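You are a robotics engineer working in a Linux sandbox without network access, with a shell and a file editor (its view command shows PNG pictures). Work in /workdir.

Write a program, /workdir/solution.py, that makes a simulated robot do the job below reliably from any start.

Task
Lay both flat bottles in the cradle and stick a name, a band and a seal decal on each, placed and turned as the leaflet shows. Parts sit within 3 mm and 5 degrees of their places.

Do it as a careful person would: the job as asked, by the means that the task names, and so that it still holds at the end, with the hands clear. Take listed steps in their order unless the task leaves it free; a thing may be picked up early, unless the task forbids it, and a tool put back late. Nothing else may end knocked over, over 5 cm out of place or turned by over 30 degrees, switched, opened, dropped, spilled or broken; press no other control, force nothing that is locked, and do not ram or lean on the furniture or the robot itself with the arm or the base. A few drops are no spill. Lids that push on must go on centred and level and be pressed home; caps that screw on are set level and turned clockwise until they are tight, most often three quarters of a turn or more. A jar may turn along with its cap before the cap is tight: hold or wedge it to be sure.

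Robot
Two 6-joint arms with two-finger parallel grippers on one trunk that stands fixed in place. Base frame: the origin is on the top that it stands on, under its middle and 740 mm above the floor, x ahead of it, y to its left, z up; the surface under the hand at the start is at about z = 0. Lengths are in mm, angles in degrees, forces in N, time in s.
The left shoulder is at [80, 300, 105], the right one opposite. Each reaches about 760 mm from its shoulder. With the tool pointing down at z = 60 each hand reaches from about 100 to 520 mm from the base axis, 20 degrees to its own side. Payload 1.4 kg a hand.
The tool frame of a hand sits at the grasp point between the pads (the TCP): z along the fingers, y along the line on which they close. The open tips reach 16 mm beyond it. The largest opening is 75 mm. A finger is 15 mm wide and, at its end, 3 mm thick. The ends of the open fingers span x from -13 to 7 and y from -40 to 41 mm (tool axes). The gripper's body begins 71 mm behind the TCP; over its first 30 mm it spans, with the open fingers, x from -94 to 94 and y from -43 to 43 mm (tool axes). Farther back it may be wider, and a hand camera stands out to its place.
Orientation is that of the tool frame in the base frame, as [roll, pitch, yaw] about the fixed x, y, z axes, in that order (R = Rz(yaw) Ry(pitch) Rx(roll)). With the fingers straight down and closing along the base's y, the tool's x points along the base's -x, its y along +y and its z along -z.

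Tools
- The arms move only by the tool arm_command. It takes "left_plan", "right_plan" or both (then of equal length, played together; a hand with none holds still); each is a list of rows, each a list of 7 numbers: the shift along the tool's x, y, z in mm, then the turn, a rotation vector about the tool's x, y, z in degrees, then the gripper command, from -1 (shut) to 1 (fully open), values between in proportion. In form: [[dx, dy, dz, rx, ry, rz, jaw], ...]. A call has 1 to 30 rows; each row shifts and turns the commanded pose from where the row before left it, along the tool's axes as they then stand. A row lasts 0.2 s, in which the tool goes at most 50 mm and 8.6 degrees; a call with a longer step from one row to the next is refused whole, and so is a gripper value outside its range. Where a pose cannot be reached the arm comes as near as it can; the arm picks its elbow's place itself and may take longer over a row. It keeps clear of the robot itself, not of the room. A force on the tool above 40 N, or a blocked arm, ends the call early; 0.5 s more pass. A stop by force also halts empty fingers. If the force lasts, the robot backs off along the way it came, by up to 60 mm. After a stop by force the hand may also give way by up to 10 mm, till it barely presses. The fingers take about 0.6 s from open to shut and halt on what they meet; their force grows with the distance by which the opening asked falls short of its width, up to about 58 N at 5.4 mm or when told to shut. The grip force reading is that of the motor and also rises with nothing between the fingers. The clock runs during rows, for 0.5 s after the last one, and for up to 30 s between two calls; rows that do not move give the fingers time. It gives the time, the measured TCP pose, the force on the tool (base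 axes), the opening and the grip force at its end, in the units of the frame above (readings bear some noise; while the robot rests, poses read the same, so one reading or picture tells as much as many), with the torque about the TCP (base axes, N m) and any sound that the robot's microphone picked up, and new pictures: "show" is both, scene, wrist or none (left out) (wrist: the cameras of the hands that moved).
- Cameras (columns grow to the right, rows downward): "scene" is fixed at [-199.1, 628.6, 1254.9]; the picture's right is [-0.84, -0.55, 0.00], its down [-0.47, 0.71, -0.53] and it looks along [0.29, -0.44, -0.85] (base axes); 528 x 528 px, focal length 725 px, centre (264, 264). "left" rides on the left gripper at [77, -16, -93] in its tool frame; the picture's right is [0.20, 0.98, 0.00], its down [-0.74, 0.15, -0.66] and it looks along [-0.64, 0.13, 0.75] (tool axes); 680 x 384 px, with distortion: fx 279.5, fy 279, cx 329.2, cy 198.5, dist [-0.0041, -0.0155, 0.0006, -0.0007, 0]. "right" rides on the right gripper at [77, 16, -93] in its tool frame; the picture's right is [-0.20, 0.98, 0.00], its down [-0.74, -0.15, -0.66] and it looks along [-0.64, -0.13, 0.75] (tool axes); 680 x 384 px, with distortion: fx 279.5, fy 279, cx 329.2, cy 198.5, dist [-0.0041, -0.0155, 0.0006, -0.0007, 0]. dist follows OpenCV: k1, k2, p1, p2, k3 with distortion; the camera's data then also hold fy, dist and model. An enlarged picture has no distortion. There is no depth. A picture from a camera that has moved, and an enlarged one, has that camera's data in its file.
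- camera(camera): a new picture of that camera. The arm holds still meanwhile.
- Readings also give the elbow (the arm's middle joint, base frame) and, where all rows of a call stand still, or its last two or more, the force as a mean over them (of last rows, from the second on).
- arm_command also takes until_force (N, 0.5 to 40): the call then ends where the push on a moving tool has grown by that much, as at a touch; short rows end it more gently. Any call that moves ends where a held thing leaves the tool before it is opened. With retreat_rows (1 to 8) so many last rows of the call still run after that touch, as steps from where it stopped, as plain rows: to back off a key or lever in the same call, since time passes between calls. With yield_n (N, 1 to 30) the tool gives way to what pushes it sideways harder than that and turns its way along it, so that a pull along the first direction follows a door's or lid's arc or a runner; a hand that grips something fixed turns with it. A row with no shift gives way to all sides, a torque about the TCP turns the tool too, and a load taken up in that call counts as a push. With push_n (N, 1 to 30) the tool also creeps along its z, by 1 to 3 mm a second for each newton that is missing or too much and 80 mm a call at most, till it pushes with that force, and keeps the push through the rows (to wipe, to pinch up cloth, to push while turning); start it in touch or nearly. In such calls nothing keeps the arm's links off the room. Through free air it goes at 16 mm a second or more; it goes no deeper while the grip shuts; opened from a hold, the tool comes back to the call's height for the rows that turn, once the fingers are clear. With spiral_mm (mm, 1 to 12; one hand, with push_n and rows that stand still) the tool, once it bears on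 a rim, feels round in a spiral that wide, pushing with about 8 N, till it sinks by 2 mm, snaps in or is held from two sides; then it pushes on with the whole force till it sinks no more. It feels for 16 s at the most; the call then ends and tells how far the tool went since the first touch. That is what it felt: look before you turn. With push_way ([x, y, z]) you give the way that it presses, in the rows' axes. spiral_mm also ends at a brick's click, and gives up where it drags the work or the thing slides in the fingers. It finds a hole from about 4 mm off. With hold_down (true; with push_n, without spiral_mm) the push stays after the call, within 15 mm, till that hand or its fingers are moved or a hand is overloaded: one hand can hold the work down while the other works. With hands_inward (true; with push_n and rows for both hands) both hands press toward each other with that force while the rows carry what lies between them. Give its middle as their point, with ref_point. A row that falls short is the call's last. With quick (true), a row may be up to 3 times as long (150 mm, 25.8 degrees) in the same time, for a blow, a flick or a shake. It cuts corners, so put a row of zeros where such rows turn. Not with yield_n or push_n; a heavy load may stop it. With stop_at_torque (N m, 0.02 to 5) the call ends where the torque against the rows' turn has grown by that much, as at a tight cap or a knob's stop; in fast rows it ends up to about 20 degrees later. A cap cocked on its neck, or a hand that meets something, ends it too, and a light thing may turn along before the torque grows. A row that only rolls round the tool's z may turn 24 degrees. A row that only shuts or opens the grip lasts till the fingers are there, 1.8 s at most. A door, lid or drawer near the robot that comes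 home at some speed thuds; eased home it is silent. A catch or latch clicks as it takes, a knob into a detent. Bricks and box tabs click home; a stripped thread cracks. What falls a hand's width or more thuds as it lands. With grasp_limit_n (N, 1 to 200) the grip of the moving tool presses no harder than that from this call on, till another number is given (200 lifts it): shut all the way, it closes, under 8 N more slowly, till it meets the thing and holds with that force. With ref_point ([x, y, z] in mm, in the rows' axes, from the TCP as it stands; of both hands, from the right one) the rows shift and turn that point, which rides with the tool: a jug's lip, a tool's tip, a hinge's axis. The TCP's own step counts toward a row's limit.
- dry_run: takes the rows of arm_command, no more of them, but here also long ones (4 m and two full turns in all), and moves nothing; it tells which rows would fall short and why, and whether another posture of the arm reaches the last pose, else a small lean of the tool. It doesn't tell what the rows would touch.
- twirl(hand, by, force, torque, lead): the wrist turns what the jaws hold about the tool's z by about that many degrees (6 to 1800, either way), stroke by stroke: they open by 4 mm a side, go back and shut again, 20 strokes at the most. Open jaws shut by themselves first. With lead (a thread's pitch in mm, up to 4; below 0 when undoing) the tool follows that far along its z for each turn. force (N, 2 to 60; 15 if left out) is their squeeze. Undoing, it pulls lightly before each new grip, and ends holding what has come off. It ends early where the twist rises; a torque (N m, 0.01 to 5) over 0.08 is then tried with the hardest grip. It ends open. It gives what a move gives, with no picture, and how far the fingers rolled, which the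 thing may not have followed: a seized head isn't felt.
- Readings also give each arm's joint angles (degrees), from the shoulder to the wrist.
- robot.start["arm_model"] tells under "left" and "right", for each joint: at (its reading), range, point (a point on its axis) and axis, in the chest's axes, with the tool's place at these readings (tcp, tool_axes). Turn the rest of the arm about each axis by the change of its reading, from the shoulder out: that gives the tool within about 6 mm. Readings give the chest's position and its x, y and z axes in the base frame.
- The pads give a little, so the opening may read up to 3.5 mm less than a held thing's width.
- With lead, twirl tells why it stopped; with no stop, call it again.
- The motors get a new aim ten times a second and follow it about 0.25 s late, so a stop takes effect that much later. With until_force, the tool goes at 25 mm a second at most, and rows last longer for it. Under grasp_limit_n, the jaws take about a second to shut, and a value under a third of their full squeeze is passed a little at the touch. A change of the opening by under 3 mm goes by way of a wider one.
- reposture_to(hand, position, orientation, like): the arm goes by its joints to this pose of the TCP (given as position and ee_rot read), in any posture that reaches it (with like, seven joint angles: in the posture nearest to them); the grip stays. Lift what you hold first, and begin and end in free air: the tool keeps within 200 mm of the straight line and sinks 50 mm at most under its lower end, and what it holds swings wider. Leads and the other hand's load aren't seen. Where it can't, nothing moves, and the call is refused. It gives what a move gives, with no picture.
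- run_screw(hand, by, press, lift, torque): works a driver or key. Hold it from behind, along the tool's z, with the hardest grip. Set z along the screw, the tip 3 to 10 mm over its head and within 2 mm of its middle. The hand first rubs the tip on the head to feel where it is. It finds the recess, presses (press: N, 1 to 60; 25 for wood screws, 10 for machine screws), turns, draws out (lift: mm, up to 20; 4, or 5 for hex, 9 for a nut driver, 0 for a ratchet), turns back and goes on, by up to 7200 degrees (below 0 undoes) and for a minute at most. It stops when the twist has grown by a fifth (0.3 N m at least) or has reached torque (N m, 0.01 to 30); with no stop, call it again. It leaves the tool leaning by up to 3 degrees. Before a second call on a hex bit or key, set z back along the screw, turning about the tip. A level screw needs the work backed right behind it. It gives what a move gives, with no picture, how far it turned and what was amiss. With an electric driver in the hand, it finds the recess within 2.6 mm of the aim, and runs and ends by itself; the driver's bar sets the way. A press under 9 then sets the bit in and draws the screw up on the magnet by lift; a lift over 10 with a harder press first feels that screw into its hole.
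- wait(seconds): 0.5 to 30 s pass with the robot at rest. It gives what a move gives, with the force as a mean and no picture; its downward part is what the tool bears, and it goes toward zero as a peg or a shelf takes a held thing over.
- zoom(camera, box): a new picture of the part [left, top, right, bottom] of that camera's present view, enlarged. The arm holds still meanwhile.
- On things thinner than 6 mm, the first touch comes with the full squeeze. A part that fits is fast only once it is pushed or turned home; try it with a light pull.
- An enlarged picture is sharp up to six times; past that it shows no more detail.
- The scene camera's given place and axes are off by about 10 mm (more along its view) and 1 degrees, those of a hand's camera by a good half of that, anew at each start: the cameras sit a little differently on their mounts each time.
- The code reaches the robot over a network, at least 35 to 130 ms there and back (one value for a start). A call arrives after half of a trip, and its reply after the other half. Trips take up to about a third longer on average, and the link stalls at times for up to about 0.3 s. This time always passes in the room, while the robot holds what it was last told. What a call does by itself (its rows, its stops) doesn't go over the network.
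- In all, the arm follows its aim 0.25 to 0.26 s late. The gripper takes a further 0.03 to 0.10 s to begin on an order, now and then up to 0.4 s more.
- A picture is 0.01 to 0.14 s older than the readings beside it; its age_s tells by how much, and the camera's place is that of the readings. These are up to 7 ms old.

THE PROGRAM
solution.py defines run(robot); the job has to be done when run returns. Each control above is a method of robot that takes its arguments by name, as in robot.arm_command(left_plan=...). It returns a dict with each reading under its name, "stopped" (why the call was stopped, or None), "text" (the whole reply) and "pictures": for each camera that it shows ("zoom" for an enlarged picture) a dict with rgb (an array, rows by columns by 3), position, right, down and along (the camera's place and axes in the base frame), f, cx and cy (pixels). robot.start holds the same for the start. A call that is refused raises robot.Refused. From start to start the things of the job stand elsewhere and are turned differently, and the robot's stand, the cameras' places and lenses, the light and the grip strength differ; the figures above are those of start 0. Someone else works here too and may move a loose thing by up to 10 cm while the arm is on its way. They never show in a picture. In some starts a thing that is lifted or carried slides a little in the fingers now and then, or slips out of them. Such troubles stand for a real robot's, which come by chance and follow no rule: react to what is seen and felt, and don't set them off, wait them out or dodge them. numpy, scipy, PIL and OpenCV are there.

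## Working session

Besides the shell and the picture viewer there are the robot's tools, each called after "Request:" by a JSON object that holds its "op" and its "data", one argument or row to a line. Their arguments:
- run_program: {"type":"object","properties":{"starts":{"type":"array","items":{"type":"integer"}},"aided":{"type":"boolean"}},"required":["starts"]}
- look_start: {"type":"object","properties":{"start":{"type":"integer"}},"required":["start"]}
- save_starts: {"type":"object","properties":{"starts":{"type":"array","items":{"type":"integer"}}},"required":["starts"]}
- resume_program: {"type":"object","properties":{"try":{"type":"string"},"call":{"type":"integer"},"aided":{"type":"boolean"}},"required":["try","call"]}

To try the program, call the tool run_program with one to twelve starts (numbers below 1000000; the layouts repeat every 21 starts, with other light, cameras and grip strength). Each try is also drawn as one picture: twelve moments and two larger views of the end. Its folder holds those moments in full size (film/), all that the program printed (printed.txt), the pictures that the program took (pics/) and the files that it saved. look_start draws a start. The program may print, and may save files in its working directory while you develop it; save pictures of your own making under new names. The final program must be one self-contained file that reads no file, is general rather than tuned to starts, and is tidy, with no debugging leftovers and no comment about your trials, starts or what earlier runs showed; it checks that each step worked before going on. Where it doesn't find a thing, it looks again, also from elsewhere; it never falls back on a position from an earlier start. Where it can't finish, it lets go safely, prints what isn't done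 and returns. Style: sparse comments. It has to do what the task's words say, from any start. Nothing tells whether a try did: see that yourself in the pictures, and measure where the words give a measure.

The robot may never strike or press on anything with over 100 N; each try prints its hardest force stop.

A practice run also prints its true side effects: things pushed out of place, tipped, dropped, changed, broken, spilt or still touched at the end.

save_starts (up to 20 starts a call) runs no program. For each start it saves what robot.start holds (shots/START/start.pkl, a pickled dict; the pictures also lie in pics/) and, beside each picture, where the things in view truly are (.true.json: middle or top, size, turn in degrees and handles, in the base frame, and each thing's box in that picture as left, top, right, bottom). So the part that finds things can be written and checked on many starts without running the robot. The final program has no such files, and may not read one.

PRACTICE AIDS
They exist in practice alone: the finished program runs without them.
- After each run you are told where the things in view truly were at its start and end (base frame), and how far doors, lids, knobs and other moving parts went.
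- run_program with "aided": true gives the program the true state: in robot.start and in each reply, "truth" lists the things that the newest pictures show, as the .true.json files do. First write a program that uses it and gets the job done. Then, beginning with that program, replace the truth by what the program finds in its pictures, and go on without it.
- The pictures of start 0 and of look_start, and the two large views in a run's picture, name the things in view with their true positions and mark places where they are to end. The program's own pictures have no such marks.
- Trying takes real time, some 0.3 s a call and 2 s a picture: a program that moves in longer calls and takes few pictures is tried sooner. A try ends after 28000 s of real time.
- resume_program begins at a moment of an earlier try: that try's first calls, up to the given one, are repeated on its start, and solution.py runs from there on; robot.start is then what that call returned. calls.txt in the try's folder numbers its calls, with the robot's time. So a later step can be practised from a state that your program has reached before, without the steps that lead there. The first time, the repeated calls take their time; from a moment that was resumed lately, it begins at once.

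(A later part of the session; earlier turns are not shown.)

```bash
cd /workdir && cat dev/decals.py
```

```text
# ---------------------------------------------------------------- the decals

DABS = {"name": [(0, 0), (14, 0), (26, 0), (-14, 0), (-26, 0)],
        "band": [(0, 0), (10, 0), (18, 0), (-10, 0), (-18, 0)],
        "seal": [(0, 0), (10, 0), (-10, 0), (0, 8), (0, -8)]}


class Labeller(Loader):
    """Peels the decals off their feeders and sticks them on."""

    def __init__(self, robot):
        super().__init__(robot)
        self.prints = {}

    def close_up(self, h, T, kind, margin=12):
        return self.shoot(h, patch(T, DECALS[kind].length / 2 + margin, DECALS[kind].width / 2 + margin, 0))

    def learn(self, side):
        """Takes the look of a feeder's decals while they are still untouched."""
        key, places, decals = ("feeder", side), [], [(kind, side) for kind in DECALS]
        for _ in range(3):
            h = self.locate(key, away=places).stance.hand
            view = self.shoot(h, patch(self.on_feeder(decals[0]), 40, 68, 0))
            self.update(view, [key])
            for decal in decals:
                look = Print(decal[0], view, inv(self.belief.camera(view)) @ self.on_feeder(decal))
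                note("print", decal, round(look.quality, 1))
                if decal not in self.prints or look.quality > self.prints[decal].quality:
                    self.prints[decal] = look
            if min(self.prints[decal].quality for decal in decals) > 6:
                return
            places.append(view.told[:3, 3])

    def measure(self, h, decal, place, **options):
        view = self.close_up(h, place, decal[0])
        found = self.prints[decal].find(view, inv(self.belief.camera(view)) @ place, **options)
        note("measure", decal, round(found[0], 2), found[1], round(found[2], 1), truth(self, decal[0]))
        return found

    def find_on_feeder(self, decal):
        side, places = self.slots[decal][0], []
        for reach in (9, 20, 30):
            view = self.locate(("feeder", side), away=places)
            score, offset, _ = self.measure(view.stance.hand, decal, self.on_feeder(decal), reach=reach)
            if score > 0.55:
                if np.abs(offset).max() > 1.2:
                    self.slots[decal] = side, self.slots[decal][1] @ flat_pose(*offset)
                return
            places.append(view.told[:3, 3])
        del self.slots[decal]
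        raise Trouble("the decal is no longer on its feeder")

    def peel(self, decal, pinch):
        """Scoops up the overhanging flap and pulls the decal off. Gives the fingertips' distance from the fold."""
        h, kind, key, pitch = pinch.hand, decal[0], ("feeder", self.slots[decal][0]), pinch.pick
        gap, way = scoop_path(kind, pitch, pinch.skew)

        def at(tip, opening=gap):
            return pinch_pose(fold_frame(self.on_feeder(decal), kind), pinch, pitch, *tip, opening)

        self.park(OTHER[h])
        self.grip(h, gap)
        self.travel_to(h, at(way[0] + 22 * ray(pitch) + (0, 10)))
        for tip in (way[0] + 22 * ray(pitch), way[0]):
            if not self.confirm(self.shoot(h), key):
                raise Trouble("the feeder isn't where it was")
            self.reach(h, at(tip), 4, 1.2, 4)
        self.update(self.shoot(h))
        self.reach(h, at(way[1] - (0.5, 0)), 2, 1.0)
        self.glide(h, [at(tip) for tip in way[2:]], 2)
        self.settle(h, at(way[-1]), 1.0, 4)
        self.spy("ready", decal, h)
        self.grip(h, 0)
        self.spy("shut", decal, h)
        tip = apply(inv(fold_frame(self.on_feeder(decal), kind)) @ self.tool(h), TIP)[[0, 2]]
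        stand, rest = float(tip @ ray(pitch)), DECALS[kind].length - DECALS[kind].flap
        note("stand", tip, stand)
        arc = [tip + ((1, 0) + ray(pitch * t)) * (0.4 * rest, rest) for t in (0.25, 0.5, 0.75, 1)]
        self.glide(h, [at(tip, 0) for tip in arc + [arc[-1] + (0, 15)]], 3)
        self.spy("peeled", decal, h)
        if np.linalg.norm(tip_error(self.tool(h), at(arc[-1] + (0, 15), 0))[:3]) > 9:
            self.glide(h, [at(arc[1], 0)], 3)
            self.grip(h, gap)
            raise Trouble("the decal doesn't come off")
        if self.measure(h, decal, self.on_feeder(decal), reach=14)[0] > 0.5:
            raise Trouble("the decal stayed on the feeder")
        out = inv(at((0, 0), 0))[:3, :3] @ self.on_feeder(decal)[:3, :3] @ rot("y", pitch)[:, 0]
        self.holding[h] = decal, np.array([(*(TIP + out * s), 13) for s in np.arange(8, DECALS[kind].length - 12, 12)])
        return stand

    def lay(self, decal, pinch, stand):
        """Draws the decal down from its far end, sets it right, and presses the fold on before letting go."""
        h, kind, pitch, aim = pinch.hand, decal[0], pinch.lay, np.eye(4)
        arc = fold_path(kind, pitch, stand)

        def at(tip):
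            return pinch_pose(fold_frame(self.on_bottle(decal) @ aim, kind), pinch, pitch, *tip, 0)

        self.travel_to(h, at(arc[-1] + (0, 22)))
        for z in (10, 4):
            if not self.confirm(self.shoot(h), ("bottle", decal[1])):
                note("TROUBLE bottle not confirmed")
            self.reach(h, at(arc[-1] + (0, z)), 4, 1.5, 3)
        self.glide(h, [at(tip + (0, 2.5)) for tip in arc[::-1]], 2.5)
        low, pressed = arc[0] + (0, 2.5), False
        for attempt in range(14):
            if not pressed:
                self.settle(h, at(low), 0.8, 5)
            self.update(self.shoot(h))
            score, (x, y, turn), height = self.measure(h, decal, self.on_bottle(decal), held=True)
            if score < 0.35:
                raise Trouble("the decal isn't seen under the fingers")
            good = math.hypot(x, y) < 0.9 + 0.3 * pressed + 0.06 * attempt and abs(turn) < 1.5 + 0.12 * attempt
            if pressed and (good or attempt > 11):
                break
            now = inv(self.on_bottle(decal)) @ self.tool(h) @ inv(inv(self.on_bottle(decal) @ aim) @ at(arc[0]))
            aim = inv(flat_pose(x, y, turn)) @ flat_pose(*now[:2, 3], yaw_of(now))
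            if pressed:
                low = arc[0] + (0, apply(now, (DECALS[kind].flap - DECALS[kind].length / 2, 0, 0))[2] + 2)
                self.glide(h, [shifted(self.tool(h), z=5), at(low + (0, 3)), at(low)], 2)
                pressed = False
            elif good or attempt > 9:
                self.glide(h, [at(low - (0, 3))], 1.5)
                self.bear(h, 7)
                pressed = True
        self.spy("down", decal, h)
        self.grip(h, 6)
        self.spy("open", decal, h)
        del self.holding[h], self.slots[decal]
        frame, T = fold_frame(self.on_bottle(decal), kind), self.tool(h)
        T = shifted(T, *frame[:3, :3] @ (-DECALS[kind].flap - 4, 0, max(0, 6 - apply(inv(frame) @ T, TIP)[2])))
        self.glide(h, [T, shifted(T, z=25)], 2.5)
        self.spy("end", decal, h)

    def dab_pose(self, decal, R, spot, z):
        """The shut fingertips' lowest part stands over a spot of the decal."""
        tips = np.r_[FINGER[:4], FINGER[:4] * (1, -1, 1)] @ R.T
        lowest = tips[tips[:, 2] < tips[:, 2].min() + 1].mean(0)
        return pose(R, apply(self.on_bottle(decal), (*spot, z)) - lowest)

    def choose_dab(self, decal):
        options = []
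        for h, yaw, lean, tip in itertools.product(SIDE, range(0, 360, 90), (0, -12, 12, -24, 24, -36, 36), (0, -15, 15)):
            R = rot("z", yaw_of(self.on_bottle(decal)) + yaw) @ rot("x", lean) @ rot("y", 180 + tip)
            cost = 0.6 * abs(lean) + abs(tip) + 15 * (yaw % 180 == 0) + 10 * (np.abs(self.q(h) - PARK).max() < 5)
            if not options or cost < min(options)[0]:
                spots = DABS[decal[0]]
                steps = [(self.dab_pose(decal, R, spot, z), 0) for spot in spots[2::2] for z in (2, 25)]
                strain = self.strain(h, steps)
                if strain is not None:
                    options.append((cost + strain, len(options), h, R))
        if not options:
            raise Trouble("no hand can press the decal on")
        return min(options)[2:]

    def press(self, decal):
        h, R = self.choose_dab(decal)
        note("dab", h, R[:, 2], R[:, 1])
        self.park(OTHER[h])
        self.grip(h, 0)
        self.travel_to(h, self.dab_pose(decal, R, (0, 0), 25))
        self.update(self.shoot(h))
        self.measure(h, decal, self.on_bottle(decal))
        for spot in DABS[decal[0]]:
            for depth in (0, 2, 4):
                over = self.dab_pose(decal, R, spot, 7)
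                self.glide(h, [shifted(self.tool(h), z=max(0, over[2, 3] - self.tool(h)[2, 3])), over,
                               shifted(over, z=-7.5 - depth)], 3)
                if self.bear(h, 12) > 7:
                    break
            else:
                raise Trouble("the decal couldn't be pressed on")
        self.glide(h, [shifted(self.tool(h), z=30)], 5)

    def inspect(self, decal):
        """The decal's distance from its place and its turn, or None if it isn't seen there."""
        places = []
        for _ in range(3):
            view = self.locate(("bottle", decal[1]), away=places)
            score, (x, y, turn), _ = self.measure(view.stance.hand, decal, self.on_bottle(decal))
            if score > 0.6:
                return math.hypot(x, y), abs(turn)
            places.append(view.told[:3, 3])
        return None

    def stick(self, decal):
        for attempt in range(4):
            try:
                if decal in self.slots:
                    self.find_on_feeder(decal)
                    options = self.choose_pinch(decal, self.on_feeder(decal), self.on_bottle(decal))
                    if not options:
                        raise Trouble("no hand can carry it there")
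                    pinch = options[0][1]
                    note(decal, options[0])
                    self.lay(decal, pinch, self.peel(decal, pinch))
                self.press(decal)
                return
            except Trouble as trouble:
                note("TROUBLE", decal, trouble)
                self.free_hands()
                if "no hand" in str(trouble) or "no longer" in str(trouble):
                    return

    def spy(self, *a):
        pass
```

```bash
cd /workdir && cat dev/plan.py dev/move.py
```

```text
# ---------------------------------------------------------------- choosing grips

Pinch = namedtuple("Pinch", "hand flip skew pick lay")
Grasp = namedtuple("Grasp", "hand flip lean along")
PARK = np.array([-50, -15, 85, 70, 90, 0.0])
SEAT_X, SEAT_Z, BOTTLE_TOP, HOVER = 3.2, 26.0, 34.0, 42.0
RAISE, DRAG = 20.0, 0.2
FINGER_EDGES = np.array([(x, y, z) for z in range(16, -36, -6) for y in (0, 2 + (16 - z) * 0.17)
                         for x in (6, -7 - (16 - z) * 0.6 - max(-6 - z, 0) * 0.3)])


def parked_balls(hand):
    return arm_balls(hand, PARK, hand_balls(hand, 75))


def finger_points(gap):
    return np.concatenate([(FINGER_EDGES + (0, gap / 2, 0)) * (1, s, 1) for s in (1, -1)])


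def pinch_pose(frame, pinch, pitch, x, z, gap):
    """Tool pose with the lower finger's tip at (x, z) of a frame whose x runs along the decal, away from the hand."""
    R = rot("y", pitch) @ np.array([[0, 0, 1], [1, 0, 0], [0, 1, 0]]) @ rot("y", pinch.skew) @ rot("z", 180 * pinch.flip)
    return frame @ pose(R, (x, 0, z) + rot("y", pitch)[:, 2] * gap / 2 - R @ TIP)


def fold_frame(T, kind):
    """From a decal's middle to the line along which its pinched flap folds up."""
    return T @ pose(None, (DECALS[kind].flap - DECALS[kind].length / 2, 0, 0))


def ray(pitch):
    return np.array([-math.cos(math.radians(pitch)), math.sin(math.radians(pitch))])


def pinch_depth(kind, pitch, skew):
    """Opening for the scoop, and how far the flap's end reaches past the middle of the fingertips."""
    flap, (back, up), corner = DECALS[kind].flap, ray(pitch), 6 * abs(math.sin(math.radians(skew)))
    gap = 2 * flap * math.sin(math.radians(pitch - RAISE))
    return gap, min(0.58 * flap, flap - 3.5 - corner, (-gap * back - 0.8) / up - corner)


def scoop_path(kind, pitch, skew):
    """Opening, and places of the lower fingertip from behind the flap's end to where the flap is partly raised."""
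    gap, depth = pinch_depth(kind, pitch, skew)
    way = [DECALS[kind].flap * ray(RAISE * t) - depth * ray(pitch) for t in np.linspace(0, 1, 4)]
    return gap, [way[0] - (6, 0), *way]


def fold_path(kind, pitch, stand):
    """Places of the fingertips from where the held decal lies flat up to where only its far end touches."""
    rest = DECALS[kind].length - DECALS[kind].flap
    return [(rest * (1 + DRAG * t), 0) + rest * ray(pitch * t) + stand * ray(pitch) for t in np.linspace(0, 1, 7)]


class Planner(Eyes):
    """Knows the room and chooses how to hold things."""

    def boxes(self, without=None):
        thing, here, out = self.belief.thing, np.eye(4), []
        out.append(box(here, (480, -700, 0), (700, 700, 72)))
        if self.leaflet is None:
            out.append(box(pose(rot("y", 27), (345, 0, 0)), (0, -420, -20), (100, 420, 300)))
        else:
            out.append(box(self.leaflet @ pose(rot("y", 27)), (0, -214, -20), (100, 214, 300)))
        if any(key not in self.belief.known and key != without for key in THINGS):
            out.append(box(here, (60, -600, 0), (480, 600, 78)))
        for key in self.things():
            if key == CRADLE:
                out.append(box(thing(key), (-96, -112, 0), (92, 112, BED_Z)))
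                out.append(box(thing(key), (138, -60, 0), (162, 60, 56)))
                out += [box(thing(key), (x0, -112, 0), (x1, 112, 44)) for x0, x1 in ((-93, -62), (30, 80))]
            elif key[0] == "feeder":
                out.append(box(thing(key), (FEEDER_EDGE, -66, 0), (41, 66, LINER_Z)))
                out += [box(self.on_feeder(decal), (-DECALS[decal[0]].length / 2, -11, -1), (0, 11, 0.5))
                        for decal, (side, _) in self.slots.items() if side == key[1] and decal != without]
            elif key != without:
                out.append(box(thing(key), (-87, -29, 0), (87, 29, BOTTLE_TOP)))
        return out

    def space(self, h, gap=None, without=None, other=None):
        tool = hand_balls(h, self.gap[h] if gap is None else gap)
        if h in self.holding:
            tool, without = np.r_[self.holding[h][1], tool], self.holding[h][0]
        other = self.body(OTHER[h]) if other is None else other
        B = self.belief
        return Space(h, self.boxes(without), other, tool, B.base(h, B.x), B.bias(self.stance(h), B.x))

    def on_feeder(self, decal):
        side, T = self.slots[decal]
        return self.belief.thing(("feeder", side)) @ T

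    def on_bottle(self, decal):
        d = DECALS[decal[0]]
        return self.belief.thing(("bottle", decal[1])) @ flat_pose(d.along, 0, d.turn, BOTTLE_TOP + 0.3)

    def seat(self, side):
        return self.belief.thing(CRADLE) @ pose(None, (SEAT_X, SIDE[side] * BED_Y, SEAT_Z))

    def strain(self, h, steps, without=None):
        """How awkward the worst of some (pose, gap) is for the arm: 0 if easy, None if out of the question."""
        parked, worst, spaces = parked_balls(OTHER[h]), 0.0, {}
        qs = [self.belief.joints(h, T) for T, _ in steps]
        if min(map(joint_room, qs)) < 1.8:
            return None
        for q, (T, gap) in zip(qs, steps):
            if gap not in spaces:
                spaces[gap] = self.space(h, gap, without, parked)
            room, robot = spaces[gap].room_gaps(q)[:-N_TIP].min(), spaces[gap].robot_gaps(q).min()
            fingers = spaces[gap].distance(apply(T, finger_points(gap))).min()
            if room < 6 or robot < 11 or fingers < 0.4:
                return None
            worst = max(worst, max(20 - room, 0) + max(28 - robot, 0) + 2 * max(8 - joint_room(q), 0))
        return worst

    def best_pitch(self, decal, pinch, place, picking):
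        """The least awkward pitch at which to take a decal from a place or to lay it there, and its cost."""
        kind, best = decal[0], (np.inf, None)
        for pitch in sorted(range(30, 76 if picking else 91, 5), key=lambda p: abs(p - 48)):
            price, (gap, depth) = 0.02 * (pitch - 48) ** 2, pinch_depth(kind, pitch, pinch.skew)
            flat = (DECALS[kind].flap - pinch_depth(kind, 50, pinch.skew)[1]) * ray(pitch)
            if picking:
                way = scoop_path(kind, pitch, pinch.skew)[1]
                tips = [(tip, gap) for tip in (way[0] + 22 * ray(pitch), way[0], way[1], way[-1])]
                tips += [(flat, 0), (flat + (0, DECALS[kind].length * 0.8), 0)]
                price += 4 * max(6 - depth - 3 * abs(math.sin(math.radians(pinch.skew))), 0) ** 2
            else:
                tips = [(flat, 0), (fold_path(kind, pitch, 7)[-1] + (0, 20), 0), ((-DECALS[kind].flap - 6, 6), 6)]
            if price < best[0] and (depth > 1 or not picking):
                steps = [(pinch_pose(fold_frame(place, kind), pinch, pitch, *tip, gap), gap) for tip, gap in tips]
                strain = self.strain(pinch.hand, steps, decal)
                if strain is not None and price + strain < best[0]:
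                    best = price + strain, pitch
        return best

    def choose_pinch(self, decal, source, goal):
        options = []
        for h, flip, skew in itertools.product(SIDE, (0, 1), range(-60, 61, 15)):
            pinch = Pinch(h, flip, skew, 0, 0)
            cost, lay = self.best_pitch(decal, pinch, goal, False)
            more, pick = (0, None) if lay is None else self.best_pitch(decal, pinch, source, True)
            if pick is not None:
                options.append((cost + more + 0.35 * abs(skew) + 3 * (h != decal[1]), Pinch(h, flip, skew, pick, lay)))
        return sorted(options)

    def grasp_pose(self, bottle, grasp):
        R = rot("y", 180 + grasp.lean) @ rot("z", 180 * grasp.flip)
        return bottle @ pose(R, (grasp.along, 0, 22.5))

    def grasp_strain(self, key, bottle, grasp):
        T = self.grasp_pose(bottle, grasp)
        return self.strain(grasp.hand, [(T, 75), (shifted(T, z=HOVER), 75)], key)

    def choose_grasp(self, key, goal):
        options = []
        for h, flip, lean, along in itertools.product(SIDE, (0, 1), range(-36, 37, 9), (-10, -30, 8)):
            grasp = Grasp(h, flip, lean, along)
            cost = 0.25 * abs(lean) + 0.5 * abs(along + 10) + 4 * flip + 3 * (h != key[1])
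            for place in (self.belief.thing(key), goal):
                strain = self.grasp_strain(key, place, grasp)
                if strain is None:
                    break
                cost += strain
            else:
                options.append((cost, grasp))
        return sorted(options)

    def viewpoint(self, h, points, dist, steep=50, away=()):
        """Joints from which the hand's camera has the points in sight, if possible not from the places `away`."""
        mount, lens, middle, options = self.belief.mount(h), self.lens[h], points.mean(0), []
        mask, now, rng = finger_mask(lens, mount, self.gap[h], 4), self.q(h), self.rng
        for _ in range(3000):
            tilt, far = rng.uniform(0, steep), rng.uniform(0.85, 1.3)
            D = rot("z", rng.uniform(0, 360)) @ rot("y", 180 - tilt)
            R = D @ rot("z", rng.uniform(0, 360)) @ rot("x", rng.uniform(-25, 8)) @ rot("y", rng.uniform(-22, 22))
            C = pose(R, middle - D[:, 2] * far * dist)
            q = inverse(h, C @ inv(mount))
            if joint_room(q) > 4:
                uv = lens.pixel(apply(inv(C), points))
                seen = (lens.inside(uv, 12) & (sample(mask, uv) < 0.5)).mean()
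                crowd = sum(max(0.0, 1 - np.linalg.norm(C[:3, 3] - p) / (0.6 * dist)) for p in away)
                options.append((150 * (1 - seen) + 0.7 * tilt + 0.1 * np.abs(q - now).max() + 40 * abs(far - 1) + 80 * crowd, C))
        space = self.space(h, other=parked_balls(OTHER[h]))
        for cost, C in sorted(options, key=lambda o: o[0]):
            q = self.belief.joints(h, C @ inv(mount))
            if joint_room(q) > 3 and space.clearance(q) > 24:
                return cost, h, q
        return np.inf, h, None


# ---------------------------------------------------------------- moving the arms

TIP = np.array([-1.0, 0.0, 16.0])
SLACK = np.array([0.17, 0.38, 0.58, 0.6, 0.35, 0.29])  # how far each joint trails its command
DROOP = np.array([0.0, -0.05, -0.04, 0.0, 0.0, 0.0])
STIFFNESS = np.array([80.0, 80.0, 80.0, 10.0, 10.0, 10.0])  # N m per radian
JOINT_SETS = [list(c) for n in (1, 2, 3, 4, 6) for c in itertools.combinations(range(6), n)]


class Trouble(Exception):
    pass


def read_pose(reply, hand):
    R = Rotation.from_euler("xyz", reply[hand + "_ee_rot"], degrees=True).as_matrix()
    return pose(R, reply[hand + "_position"])


def read_joints(reply, hand):
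    q = np.delete(np.array(reply[hand + "_joint angles"], float), 2)
    solved = inverse(hand, read_pose(reply, hand))
    return q if solved is None or np.abs(solved - q).max() > 0.5 else (q + solved) / 2


def tip_error(now, goal):
    turn = untwist(pose(goal[:3, :3] @ now[:3, :3].T))[3:]
    return np.r_[apply(goal, TIP) - apply(now, TIP), turn]


def shifted(T, x=0.0, y=0.0, z=0.0):
    return pose(None, (x, y, z)) @ T


class Arms:
    """Keeps track of both arms' commands and brings the tools to true poses."""

    def __init__(self, robot):
        self.robot, self.reply = robot, robot.start
        self.cmd = {h: self.q(h) for h in SIDE}
        self.gap = {h: self.opening(h) for h in SIDE}
        self.adrift = set(SIDE)
        self.lens = {h: View(robot.start["pictures"][h]) for h in SIDE}
        self.belief = Belief({h: inv(read_pose(self.reply, h)) @ self.lens[h].told for h in SIDE})

    def q(self, h):
        return read_joints(self.reply, h)

    def opening(self, h):
        return self.reply[h + "_finger_gap"]

    def stance(self, h):
        return Stance(h, self.q(h), self.cmd[h] - self.q(h), self.opening(h))

    def tool(self, h):
        return self.belief.tool(self.stance(h))

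    def rows(self, h, start, plan, gaps):
        """Rows as the robot rounds them, and the command that they truly lead to."""
        aim, rows = forward(h, start), []
        for q, gap in zip(plan, gaps):
            v = untwist(inv(aim) @ forward(h, q))
            v = np.r_[v[:3].round(1), v[3:].round(2)]
            aim = aim @ twist(v)
            rows.append([*map(float, v), float(min(1.0, gap / 37.5 - 1))])
        end = inverse(h, aim)
        return rows, plan[-1] if end is None or np.abs(end - plan[-1]).max() > 0.5 else end

    def send(self, h, plan, gaps=None, **options):
        """Plays joint commands, one a row; tells whether the arm went through with them."""
        gaps = [self.gap[h]] * len(plan) if gaps is None else gaps
        before, done = self.q(h), True
        for k in range(0, len(plan), 30):
            rows, self.cmd[h] = self.rows(h, self.cmd[h], plan[k:k + 30], gaps[k:k + 30])
            self.reply = self.robot.arm_command(**{h + "_plan": rows}, **options)
            self.gap[h] = gaps[k + len(rows) - 1]
            if self.reply["stopped"] or "out of reach" in self.reply["text"]:
                note("stopped:", self.reply["stopped"] or self.reply["text"][:400])
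                self.cmd[h], done = self.q(h), False
                self.adrift.add(h)
                break
        self.belief.moved(h, np.abs(self.q(h) - before).max())
        return done

    def grip(self, h, gap, **options):
        self.send(h, [self.cmd[h]], [gap], **options)

    def resync(self, h):
        """Rows are relative, so after a stop the command is set anew as an absolute pose."""
        T = forward(h, self.cmd[h])
        position, angles = T[:3, 3].round(), Rotation.from_matrix(T[:3, :3]).as_euler("xyz", degrees=True).round(1)
        q = inverse(h, pose(Rotation.from_euler("xyz", angles, degrees=True).as_matrix(), position))
        if q is None:
            return
        try:
            self.reply = self.robot.reposture_to(hand=h, position=position.tolist(), orientation=angles.tolist(),
                                                 like=np.insert(q, 2, 0).tolist())
            self.cmd[h] = q
            self.adrift.discard(h)
        except self.robot.Refused:
            pass

    def follow(self, h, way, mm=35.0):
        """Goes along a path that is straight in the joints."""
        plan = []
        for a, b in zip(way, way[1:]):
            n = int(np.abs(b - a).max() / 8) + 1
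            while True:
                qs = [a + (b - a) * k / n for k in range(1, n + 1)]
                steps = np.array(self.rows(h, a, qs, [0] * n)[0])
                if (np.linalg.norm(steps[:, :3], axis=1).max() < mm
                        and np.linalg.norm(steps[:, 3:6], axis=1).max() < 8.2):
                    break
                n += 1
            plan += qs
        done = self.send(h, plan + plan[-1:])
        if done and h in self.adrift:
            self.resync(h)
        return done

    def glide(self, h, targets, mm=5.0, gaps=None, **options):
        """Goes in straight lines through true poses, each joint led by its slack. Gaps: one for each pose."""
        A, at, cmd, plan = self.tool(h), self.q(h), self.cmd[h], []
        for T in targets:
            v = untwist(inv(A) @ T)
            n = 1 if gaps else int(max(np.linalg.norm(v[:3]) / mm, np.linalg.norm(v[3:]) / 4)) + 1
            for k in range(1, n + 1):
                q = self.belief.joints(h, A @ twist(v * k / n), cmd - at)
                if joint_room(q) < 0.3 or np.abs(q - at).max() > 25:
                    raise Trouble("a pose is out of reach")
                moving = np.abs(q - at) > 0.15
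                cmd = np.where(moving, q + np.sign(q - at) * SLACK + DROOP, cmd)
                at = np.where(moving, q, at)
                plan.append(np.clip(cmd, LIMITS[:, 0] + 0.3, LIMITS[:, 1] - 0.3))
            A = T
        if gaps:
            return self.send(h, plan + plan[-1:], [self.gap[h], *gaps], **options)
        return self.send(h, plan + plan[-1:], **options)

    def settle(self, h, T, tol=0.9, tries=8):
        """Nudges as few joints as will do, since each one moves in small jerks. Gives the tip's distance."""
        weight = np.array([1, 1, 1, 0.55, 0.55, 0.55])
        for left in range(tries, -1, -1):
            miss = tip_error(self.tool(h), T)
            off = np.linalg.norm(miss[:3])
            if not left or off > 15 or (off < tol and np.linalg.norm(miss[3:]) < 1.5):
                note("  settle", tries - left, miss.round(1))
                return off
            q, best = self.q(h), (np.inf, None)
            J = np.array([tip_error(forward(h, q), forward(h, q + e * 0.01)) * 100 * weight for e in np.eye(6)]).T
            for joints in JOINT_SETS:
                A, step = J[:, joints], np.zeros(6)
                step[joints] = np.linalg.solve(A.T @ A + 0.05 * np.eye(len(joints)), A.T @ (miss * weight))
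                cost = np.sum((J @ step - miss * weight) ** 2) + 0.13 ** 2 * np.sum(A ** 2)
                if cost < best[0] and np.abs(step[joints]).min() > 0.12 and joint_room(q + step) > 1.1:
                    best = cost, step
            if best[1] is None:
                return off
            step, lag = best[1], self.cmd[h] - q - DROOP
            lead = np.maximum(SLACK, np.sign(step) * lag - 0.5 * np.abs(step)) * np.sign(step)
            cmd = q + DROOP + np.where(step != 0, step + lead, np.clip(lag, -0.6 * SLACK, 0.6 * SLACK))
            if not self.send(h, [cmd, cmd]):
                return off

    def bear(self, h, newtons):
        """Presses the fingertips straight down where they stand, and eases off again. Gives the force felt."""
        q = self.q(h)
        sink = np.array([tip_error(forward(h, q + e * 0.01), forward(h, q))[2] * 100 for e in np.eye(6)])
        give = np.degrees(np.degrees(sink * newtons / 1000) / STIFFNESS)
        give = np.clip(q + give + np.tanh(give / 0.3) * SLACK, LIMITS[:, 0] + 0.3, LIMITS[:, 1] - 0.3) - q
        n = int(np.abs(give).max() / 2) + 3
        self.send(h, [q + give * min(k / n, 1) for k in range(1, n + 4)])
        force = self.reply[h + "_ft_force"][2]
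        note("  bear", self.reply[h + "_ft_force"], tip_error(forward(h, q), forward(h, self.q(h))).round(1))
        q, give = self.q(h), self.cmd[h] - self.q(h)
        self.send(h, [q + give * k / n for k in range(n - 1, -1, -1)])
        return force

    def reach(self, h, T, mm=5.0, tol=0.9, tries=8):
        if not self.glide(h, [T], mm):
            raise Trouble("the %s arm was stopped" % h)
        return self.settle(h, T, tol, tries)
```

```bash
cd /workdir && cat dev/eyes.py dev/scout.py dev/bottles.py dev/prints.py dev/devtools.py
```

```text
# ---------------------------------------------------------------- looking

class Eyes(Arms):
    """Finds the things and keeps the belief up to date."""

    def __init__(self, robot):
        super().__init__(robot)
        self.slots = {(kind, side): (side, flat_pose(*d.on_feeder, 0, LINER_Z + 0.3))
                      for kind, d in DECALS.items() for side in SIDE}
        self.holding, self.leaflet, self.rng = {}, None, np.random.default_rng(0)

    def things(self, h=None):
        return [k for k in THINGS + [("held", h)] if k in self.belief.known]

    def solids(self, key):
        if key == CRADLE:
            return cradle_solids([side for side in SIDE if not self.belief.rest.get(("bottle", side))])
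        if key[0] == "feeder":
            return feeder_solids(key, self.stock(key[1]))
        return [Solid(key, BOTTLE, "red", 18, 16 if key[0] == "bottle" and self.belief.rest[key] else -1)]

    def stock(self, side):
        return [(kind, T) for (kind, _), (feeder, T) in self.slots.items() if feeder == side]

    def body(self, h):
        return arm_balls(h, self.q(h), hand_balls(h, self.opening(h)))

    def shoot(self, h, points=None):
        """A picture from a hand's camera; an enlarged one of the points, if there are any."""
        if points is None:
            picture = self.robot.camera(camera=h)["pictures"][h]
        else:
            lens = self.lens[h]
            uv = lens.pixel(apply(inv(self.tool(h) @ self.belief.mount(h)), points))
            size = lens.size * np.clip((np.ptp(uv, axis=0) / lens.size).max(), 0.25, 0.9)
            corner = np.clip((uv.min(0) + uv.max(0) - size) / 2, 0, lens.size - size)
            picture = self.robot.zoom(camera=h, box=[int(v) for v in (*corner, *(corner + size))])["pictures"]["zoom"]
        view = View(picture, self.stance(h))
        view.balls = np.r_[MAST, self.body(OTHER[h]), self.body(h)[:12]]
        return self.prepare(view)

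    def prepare(self, view):
        h = view.stance.hand
        view.mask = finger_mask(view, self.belief.mount(h), view.stance.gap)
        view.screens = [(key, b) for key in self.things(h) for b in screens_of(key)]
        return view

    def accept(self, fit):
        self.belief.x, self.belief.P = fit.x, fit.P

    def find_fingers(self, views):
        """The camera's place on the hand, from the fingers' outline against the brighter backgrounds."""
        h, view = views[0].stance.hand, copy.copy(views[0])
        grey = np.sort([v.rgb.mean(2) for v in views], 0)[-2].astype(np.float32)
        view.maps = {"dark": -cv2.GaussianBlur(np.minimum(grey, np.median(grey[:190])), (0, 0), 0.6)}
        fit = self.belief.fit(view, finger_solids(h, view.stance.gap))
        good, tried = fit.hits.get(("fingers", h), (0, 1))
        note("fingers", h, good, tried, fit.x[self.belief.at[h, "mount"]])
        if good > 0.7 * tried:
            self.accept(fit)
        return good > 0.7 * tried

    def update(self, view, keys=None):
        """Fits the known things to a picture. Gives those that were confirmed and those that were missed."""
        keys, missed = self.things(view.stance.hand) if keys is None else keys, set()
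        for key in keys:
            self.belief.loosen(key, 0.04)
        while keys:
            fit = self.belief.fit(view, [s for key in keys for s in self.solids(key)])
            share = {key: good / tried for key, (good, tried) in fit.hits.items() if tried >= 12}
            note("  fit", {k: v.tolist() for k, v in fit.hits.items()}, round(fit.surprise, 1))
            if not share:
                break
            worst = min(share, key=share.get)
            if share[worst] > 0.3 and fit.surprise < 45:
                if sum(good for good, _ in fit.hits.values()) < 25:
                    break
                self.accept(fit)
                return {key for key, (good, _) in fit.hits.items() if good >= 25}, missed
            keys = [key for key in share if key != worst]
            missed.add(worst)
        return set(), missed

    def region(self, key):
        x, y = PLAN[..., 0], PLAN[..., 1]
        region = (x > 40) & (x < 460)
        if key != CRADLE:
            middle = self.belief.thing(CRADLE)[1, 3] if CRADLE in self.belief.known else 0.0
            region &= SIDE[key[1]] * (y - middle) > 20
        for other in self.things():
            if other != key and other[0] == key[0]:
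                region &= np.linalg.norm(PLAN - self.belief.thing(other)[:2, 3], axis=2) > 70
        return region

    def detect(self, view, key):
        """Looks for a thing anywhere in the picture, and takes it into the belief if its edges bear that out."""
        z, parts = pattern(key[0], self.stock(key[-1]))
        plan = plan_view(view, self.belief.camera(view), z)
        yaws = range(-180, 180, 5) if key[0] == "feeder" and len(parts) > 2 else range(-90, 90, 5)
        score, place = best_match([plan], parts, yaws, self.region(key))
        if score < 0.55:
            return False
        before, fits = copy.deepcopy(self.belief), []
        view.screens = [s for s in view.screens if s[0] != key]
        for turned in ((0, 1) if key[0] == "bottle" else (0,)):
            x, y, yaw = place
            shift = -26 * turned * rot("z", yaw)[:2, 0]
            self.belief.set(key, (3.5, 3.5, 2.5), (x + shift[0], y + shift[1], wrap(yaw + 180 * turned)))
            self.belief.rest[key] = 0.0
            self.belief.attach(view, key)
            fit = self.belief.fit(view, self.solids(key))
            good, tried = fit.hits.get(key, (0, 1))
            fits.append((good / tried - 0.06 * turned, good, fit))
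        share, good, fit = max(fits, key=lambda f: f[0])
        note("  detect", key, round(score, 2), place, [(round(f[0], 2), int(f[1])) for f in fits], fit.x[self.belief.at[key]])
        if share < 0.55 or good < 40:
            self.belief = before
            return False
        self.accept(fit)
        self.prepare(view)
        return True

    def find_leaflet(self, views):
        z, parts = pattern("leaflet")
        plans = [plan_view(v, self.belief.camera(v), z) for v in views]
        score, place = best_match(plans, parts, range(-30, 31, 3), PLAN[..., 0] > 300)
        note("leaflet", round(score, 2), place)
        self.leaflet = flat_pose(*place) if score > 0.4 else None


# ---------------------------------------------------------------- going about and looking round

def patch(T, a, b, z=30.0):
    return apply(T, [(i * a, j * b, z) for i in np.linspace(-1, 1, 5) for j in np.linspace(-1, 1, 5)])


def area(x, y, a=130, b=130):
    return patch(flat_pose(x, y, 0), a, b)


class Scout(Planner):
    """Moves the arms through the room, one at a time, and finds the things."""

    def travel(self, h, goal):
        if goal is not PARK:
            self.park(OTHER[h])
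        if h in self.adrift:
            self.cmd[h] = self.q(h)
        for margin in (22.0, 12.0):
            way = self.space(h).path(self.cmd[h], goal, margin)
            if way is not None:
                if not self.follow(h, way):
                    raise Trouble("the %s arm was stopped on its way" % h)
                return
        raise Trouble("there is no free way for the %s arm" % h)

    def travel_to(self, h, T):
        q = self.belief.joints(h, T)
        if joint_room(q) < 0.5:
            raise Trouble("a pose is out of reach")
        self.travel(h, q)

    def park(self, h):
        if np.abs(self.q(h) - PARK).max() > 5:
            self.travel(h, PARK)

    def look_at(self, points, dist, hands=SIDE, steep=50, away=()):
        options = [self.viewpoint(h, points, dist, steep, away) for h in hands]
        _, h, q = min(options, key=lambda o: o[0] + 15 * (np.abs(self.q(o[1]) - PARK).max() < 5))
        if q is None:
            raise Trouble("there is no place to look from")
        self.travel(h, q)
        return self.shoot(h)

    def scan(self, view, keys=THINGS):
        self.update(self.prepare(view))
        for key in keys:
            if key not in self.belief.known:
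                self.detect(view, key)

    def replay(self, views):
        for view in views:
            self.belief.moved(view.stance.hand, 90)
            self.scan(view)

    def survey(self):
        for h in SIDE:
            self.follow(h, [self.cmd[h], np.array([self.cmd[h][0], -12, 93, 83, 90, 0])])
            self.park(h)
        views = {}
        for h, s in SIDE.items():
            areas = [area(160, 470 * s, 110, 70), area(280, 380 * s), area(250, 200 * s), area(230, 30 * s, 150)]
            views[h] = [self.look_at(points, 330, [h]) for points in areas]
            while not self.find_fingers(views[h]):
                if len(views[h]) > 7:
                    raise Trouble("the %s fingers can't be made out" % h)
                views[h].append(self.look_at(area(280, self.rng.uniform(100, 450) * s, 60, 60), 260, [h]))
            self.replay(views[h][::-1])
        self.find_leaflet(views["left"] + views["right"])
        for key in THINGS:
            if key not in self.belief.known:
                self.search(key)
        for h in ("right", "left"):
            places = []
            for _ in range(2):
                views[h].append(self.look_at(self.extent(CRADLE), 230, [h], away=places))
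                self.update(views[h][-1])
                places.append(views[h][-1].told[:3, 3])
        self.belief.doubt(0.08)
        for h in ("right", "left"):
            self.find_fingers(views[h])
            self.replay(views[h])

    def extent(self, key):
        size = {"cradle": (85, 100, BED_Z), "feeder": (55, 66, LINER_Z), "bottle": (92, 34, BOTTLE_TOP)}[key[0]]
        return patch(self.belief.thing(key), *size)

    def search(self, key, near=None):
        self.belief.forget(key)
        s = SIDE.get(key[-1], 0)
        areas = [area(270, 350 * s), area(160, 470 * s, 110, 90), area(240, 180 * s), area(340, 480 * s), area(200, 40 * s)]
        places = []
        for points in ([] if near is None else [area(*near)]) + areas * 2:
            view = self.look_at(points, 330, away=places)
            self.scan(view, [key])
            if key in self.belief.known:
                return view
            places.append(view.told[:3, 3])
        raise Trouble("the %s can't be found" % " ".join(key[::-1]))

    def locate(self, key, hands=SIDE, away=()):
        """Takes a close look at a thing, and looks for it anew if it isn't where it was."""
        for _ in range(3):
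            if key not in self.belief.known:
                self.search(key)
            view = self.look_at(self.extent(key), 200, hands, 40, away)
            if self.confirm(view, key):
                return view
            away = [*away, view.told[:3, 3]]
            if key not in self.belief.known:
                self.search(key, self.belief.thing(key)[:2, 3])
        raise Trouble("the %s can't be made out" % " ".join(key[::-1]))

    def confirm(self, view, key):
        found, missed = self.update(view)
        if key in missed and key != CRADLE:
            self.belief.forget(key)
            self.detect(view, key)
        return key in found


# ---------------------------------------------------------------- the bottles

BOTTLE_BALLS = np.array([(x, y, 17, 19) for x in range(-72, 60, 22) for y in (-13, 13)] + [(75, 0, 17, 16)], float)


class Loader(Scout):
    """Lays the bottles in the cradle."""

    def seat_error(self, side):
        D = inv(self.seat(side)) @ self.belief.thing(("bottle", side))
        return np.r_[D[:3, 3], yaw_of(D)]

    def load(self, side):
        key = ("bottle", side)
        for attempt in range(7):
            try:
                self.locate(key)
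                note("seat error", side, self.seat_error(side))
                if (np.abs(self.seat_error(side)) < (1.6 if attempt < 4 else 2.5, 2, 1, 2)).all():
                    return
                options = self.choose_grasp(key, self.seat(side))
                if not options:
                    raise Trouble("no grasp fits")
                grasp = options[0][1]
                note("grasp", options[0])
                self.take_bottle(key, grasp)
                self.put_bottle(key, grasp.hand, lambda: self.seat(side))
            except Trouble as trouble:
                note("TROUBLE", trouble)
                self.free_hands()
        raise Trouble("the %s bottle doesn't lie in the cradle" % side)

    def take_bottle(self, key, grasp):
        h, held = grasp.hand, ("held", grasp.hand)

        def goal(z=0.0):
            return shifted(self.grasp_pose(self.belief.thing(key), grasp), z=z)

        self.park(OTHER[h])
        self.grip(h, 75)
        self.travel_to(h, goal(HOVER))
        for height in (HOVER, HOVER, 0):
            self.reach(h, goal(height), 6, 1.5, 3)
            if not self.confirm(self.shoot(h), key):
                raise Trouble("the bottle isn't where it was")
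        if self.reach(h, goal(), 4, 1.5, 4) > 4:
            raise Trouble("the hand doesn't get down to the bottle")
        self.grip(h, 0, grasp_limit_n=200)
        if not 52 < self.opening(h) < 61:
            raise Trouble("the bottle wasn't grasped")
        seen, aimed = inv(self.tool(h)) @ self.belief.thing(key), inv(self.grasp_pose(np.eye(4), grasp))
        x, _, z = (inv(aimed) @ seen)[:3, 3]
        self.belief.rest[held] = aimed @ pose(None, (x, 0, z))
        self.belief.set(held, (1.5, 0.4, 1.5, 0.6, 1.5, 0.6))
        self.belief.rest[key] = 0.0
        self.belief.forget(key)
        self.holding[h] = key, np.c_[apply(self.belief.thing(held), BOTTLE_BALLS[:, :3]), BOTTLE_BALLS[:, 3]]
        if not self.glide(h, [shifted(self.tool(h), z=HOVER)], 8):
            raise Trouble("the bottle couldn't be lifted")
        self.check_hold(h)

    def check_hold(self, h):
        """Looks where the bottle sits in the fingers, and where the hand is."""
        view, held = self.shoot(h), ("held", h)
        for slide in (0.5, 4, 10):
            if self.opening(h) < 50:
                break
            self.belief.loosen(held, (slide, 0.05, slide, 0.05, slide, 0.05))
            if held in self.update(view)[0]:
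                note("held", self.belief.x[self.belief.at[held]])
                self.holding[h][1][:, :3] = apply(self.belief.thing(held), BOTTLE_BALLS[:, :3])
                return
        raise Trouble("the bottle isn't held as it should be")

    def put_bottle(self, key, h, place):
        held = ("held", h)

        def goal(x, z):
            return place() @ pose(None, (x, 0, z)) @ inv(self.belief.thing(held))

        self.travel_to(h, goal(3, HOVER))
        for x, z, tol in ((3, HOVER - 10, 2), (3, 22, 0.9), (1, 3, 0.9)):
            self.check_hold(h)
            self.reach(h, goal(x, z), 4, tol, 5)
        self.check_hold(h)
        self.reach(h, goal(0, 0), 2, 0.8, 5)
        B, T = self.belief, self.tool(h) @ self.belief.thing(held)
        self.grip(h, 75)
        del self.holding[h]
        B.forget(held)
        B.set(key, (1.5, 1.5, 1), (T[0, 3], T[1, 3], yaw_of(T)))
        B.rest[key] = float(place()[2, 3])
        self.glide(h, [shifted(self.tool(h), z=HOVER)], 8)

    def free_hands(self):
        """Lets go and rises from wherever a step has failed."""
        for h in SIDE:
            if h in self.holding:
                self.grip(h, 75)
                del self.holding[h]
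                self.belief.forget(("held", h))
            for _ in range(6):
                if self.space(h).clearance(self.q(h)) > 15:
                    break
                try:
                    self.glide(h, [shifted(self.tool(h), z=12)], 6)
                except Trouble:
                    break


# ---------------------------------------------------------------- finding a decal by its gold print

FINE = 3.0  # cells to the mm


def cells(a, b):
    x, y = np.meshgrid(np.arange(-round(a * FINE), round(a * FINE) + 1), np.arange(-round(b * FINE), round(b * FINE) + 1))
    return np.dstack([x, y, 0 * x]) / FINE


def within(kind, p, margin):
    a, b = DECALS[kind].length / 2, DECALS[kind].width / 2
    x, y = np.abs(p[..., 0]), np.abs(p[..., 1])
    return (x * b + y * a - a * b) / math.hypot(a, b) < margin if kind == "seal" else np.maximum(x - a, y - b) < margin


def relief(img):
    return cv2.GaussianBlur(img, (0, 0), 0.35 * FINE) - cv2.GaussianBlur(img, (0, 0), 1.8 * FINE)


def gold_at(view, T, p):
    """The gold in a picture at points of a frame, and which of them are in sight."""
    uv = view.pixel(apply(T, p))
    return sample(colour_map(view, "gold"), uv), view.inside(uv) & (sample(view.mask, uv) < 0.5)


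class Print:
    """A decal's look, taken from a picture in which its pose T is known."""

    def __init__(self, kind, view, T):
        self.kind, self.p = kind, cells(DECALS[kind].length / 2 + 3, DECALS[kind].width / 2 + 3)
        gold, seen = gold_at(view, T, self.p)
        inside = within(kind, self.p, 0.2)
        self.look = relief(gold * inside)
        self.quality = float(self.look[within(kind, self.p, -1)].std() * seen[inside].all())
        keep("print", 128 + 4 * self.look)

    def find(self, view, T, reach=9.0, held=False):
        """How well the print is seen near the pose T, its (x, y, turn) there, and the height of a held one's fold."""
        d = DECALS[self.kind]
        fold = d.flap - d.length / 2
        used = within(self.kind, self.p, 2) & (self.p[..., 0] > (fold + 1.5 if held else -99))
        field = cells(self.p[-1, -1, 0] + reach, self.p[-1, -1, 1] + reach)
        look, best = (self.look * used).astype(np.float32), (0.0, np.zeros(3))

        def laid(x, y, turn, height=0.0):
            slope = math.degrees(math.atan2(height, d.length - d.flap))
            end = pose(None, (d.length / 2, 0, 0))
            return T @ flat_pose(x, y, turn) @ end @ pose(rot("y", slope)) @ inv(end)

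        for turn, height in itertools.product(np.arange(-1.6 * reach, 1.7 * reach, 2.4), (0, 3, 6) if held else (0,)):
            gold, seen = gold_at(view, laid(0, 0, turn, height), field)
            img = relief(gold) * seen
            power = cv2.matchTemplate(img * img, used.astype(np.float32), cv2.TM_CCORR) + 0.5 * used.sum()
            score = cv2.matchTemplate(img, look, cv2.TM_CCORR) / np.sqrt(power * (look ** 2).sum())
            j, i = np.unravel_index(np.argmax(score), score.shape)
            if score[j, i] > best[0]:
                shift = rot("z", turn)[:2, :2] @ (np.array([i, j]) / FINE - reach)
                best = float(score[j, i]), np.r_[shift, turn, height]

        def misfit(v):
            gold, seen = gold_at(view, laid(*v[:3], v[3] * held), self.p)
            img = (relief(gold) * seen)[used]
            return np.r_[img / (np.linalg.norm(img) + 1e-6) - look[used] / np.linalg.norm(look), 0.03 * (v[3] - 2)]

        if best[0] < 0.25:
            return best[0], np.zeros(3), 0.0
        v = best[1]
        for _ in range(6):
            J = np.array([(misfit(v + e) - misfit(v - e)) / 0.3 for e in 0.15 * np.eye(4)]).T
            v = v - np.clip(1.5 * np.linalg.lstsq(J, misfit(v), rcond=None)[0], -1, 1)
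        keep("match", np.vstack([128 + 4 * relief(gold_at(view, laid(*v[:3], v[3] * held), self.p)[0]), 128 + 4 * look]))
        return float(1 - (misfit(v)[:-1] ** 2).sum() / 2), v[:3], float(v[3])


_log = []
_ctr = [None]


def note(*a):
    if __name__ == "builtins" or globals().get("OFFLINE"):
        return print(*a)
    with open("log.txt", "a") as f:
        print(_ctr[0].n if _ctr[0] else "", *a, file=f)
    if str(a[0]).startswith("TROUBLE"):
        print(_ctr[0].n if _ctr[0] else "", *a)


def overlay(E, v, reach=3):
    B = E.belief
    im = v.rgb[..., ::-1].copy()
    for s, p, n, uv in B.contours(v, [s for k in E.things(v.stance.hand) for s in E.solids(k)], B.x):
        off, st = find_edges(colour_map(v, s.colour), uv, n, reach, s.least)
        for u, o, t in zip(uv, off, st):
            cv2.circle(im, tuple((u * 16).round().astype(int)), 14, (0, 255, 0) if t > 0 and abs(o) < 1.1 else (0, 255, 255) if t > 0 else (255, 0, 255), -1, cv2.LINE_AA, 4)
    return im


def keep(name, rgb):
    import os
    os.makedirs("ov", exist_ok=True)
    cv2.imwrite("ov/%03d%s.jpg" % (_ctr[0].n if _ctr[0] else 0, name), np.clip(rgb, 0, 255).astype(np.uint8)[..., ::-1] if rgb.ndim == 3 else np.clip(rgb, 0, 255).astype(np.uint8))


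def _update(self, view, keys=None, _f=Eyes.update):
    out = _f(self, view, keys)
    if _ctr[0]:
        keep("", overlay(self, view)[..., ::-1])
    return out


Eyes.update = _update


def dump(name, obj):
    import pickle

    class P(pickle.Pickler):
        def persistent_id(self, o):
            return o.__name__ if isinstance(o, type) and o in (Belief, View, Stance, globals().get("Pinch"), globals().get("Grasp"), globals().get("Print")) else None
    with open(name + ".pkl", "wb") as f:
        P(f).dump(obj)


def undump(path):
    import pickle

    class U(pickle.Unpickler):
        def persistent_load(self, n):
            return globals()[n]
    return U(open(path, "rb")).load()


class Counter:
    def __init__(self, robot, n=0):
        self._r, self.n, self.truth = robot, n, {}
        _ctr[0] = self

    def __getattr__(self, k):
        a = getattr(self._r, k)
        if k in ("start", "Refused"):
            return a

        def f(**kw):
            self.n += 1
            r = a(**kw)
            self.truth = r.get("truth") or self.truth
            return r
        return f


def checkpoint(job, name):
    job.reply = job.robot.wait(seconds=0.5)
    d = {k: v for k, v in job.__dict__.items() if k not in ("robot", "reply")}
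    dump(name, (job.robot.n, d))
    note("CHECKPOINT", name, job.robot.n, "t", job.reply["t"])


def restore(cls, robot, path):
    n, d = undump(path)
    job = cls.__new__(cls)
    job.__dict__.update(d)
    job.robot, job.reply = Counter(robot, n), robot.start
    return job


def truth(job, word):
    return [(t["name"][:10], t["centre"], t["yaw"], t["tilt"]) for t in job.robot.truth if word in t["name"] and "carton" not in t["name"]]


np.set_printoptions(precision=2, suppress=True, linewidth=170)
```

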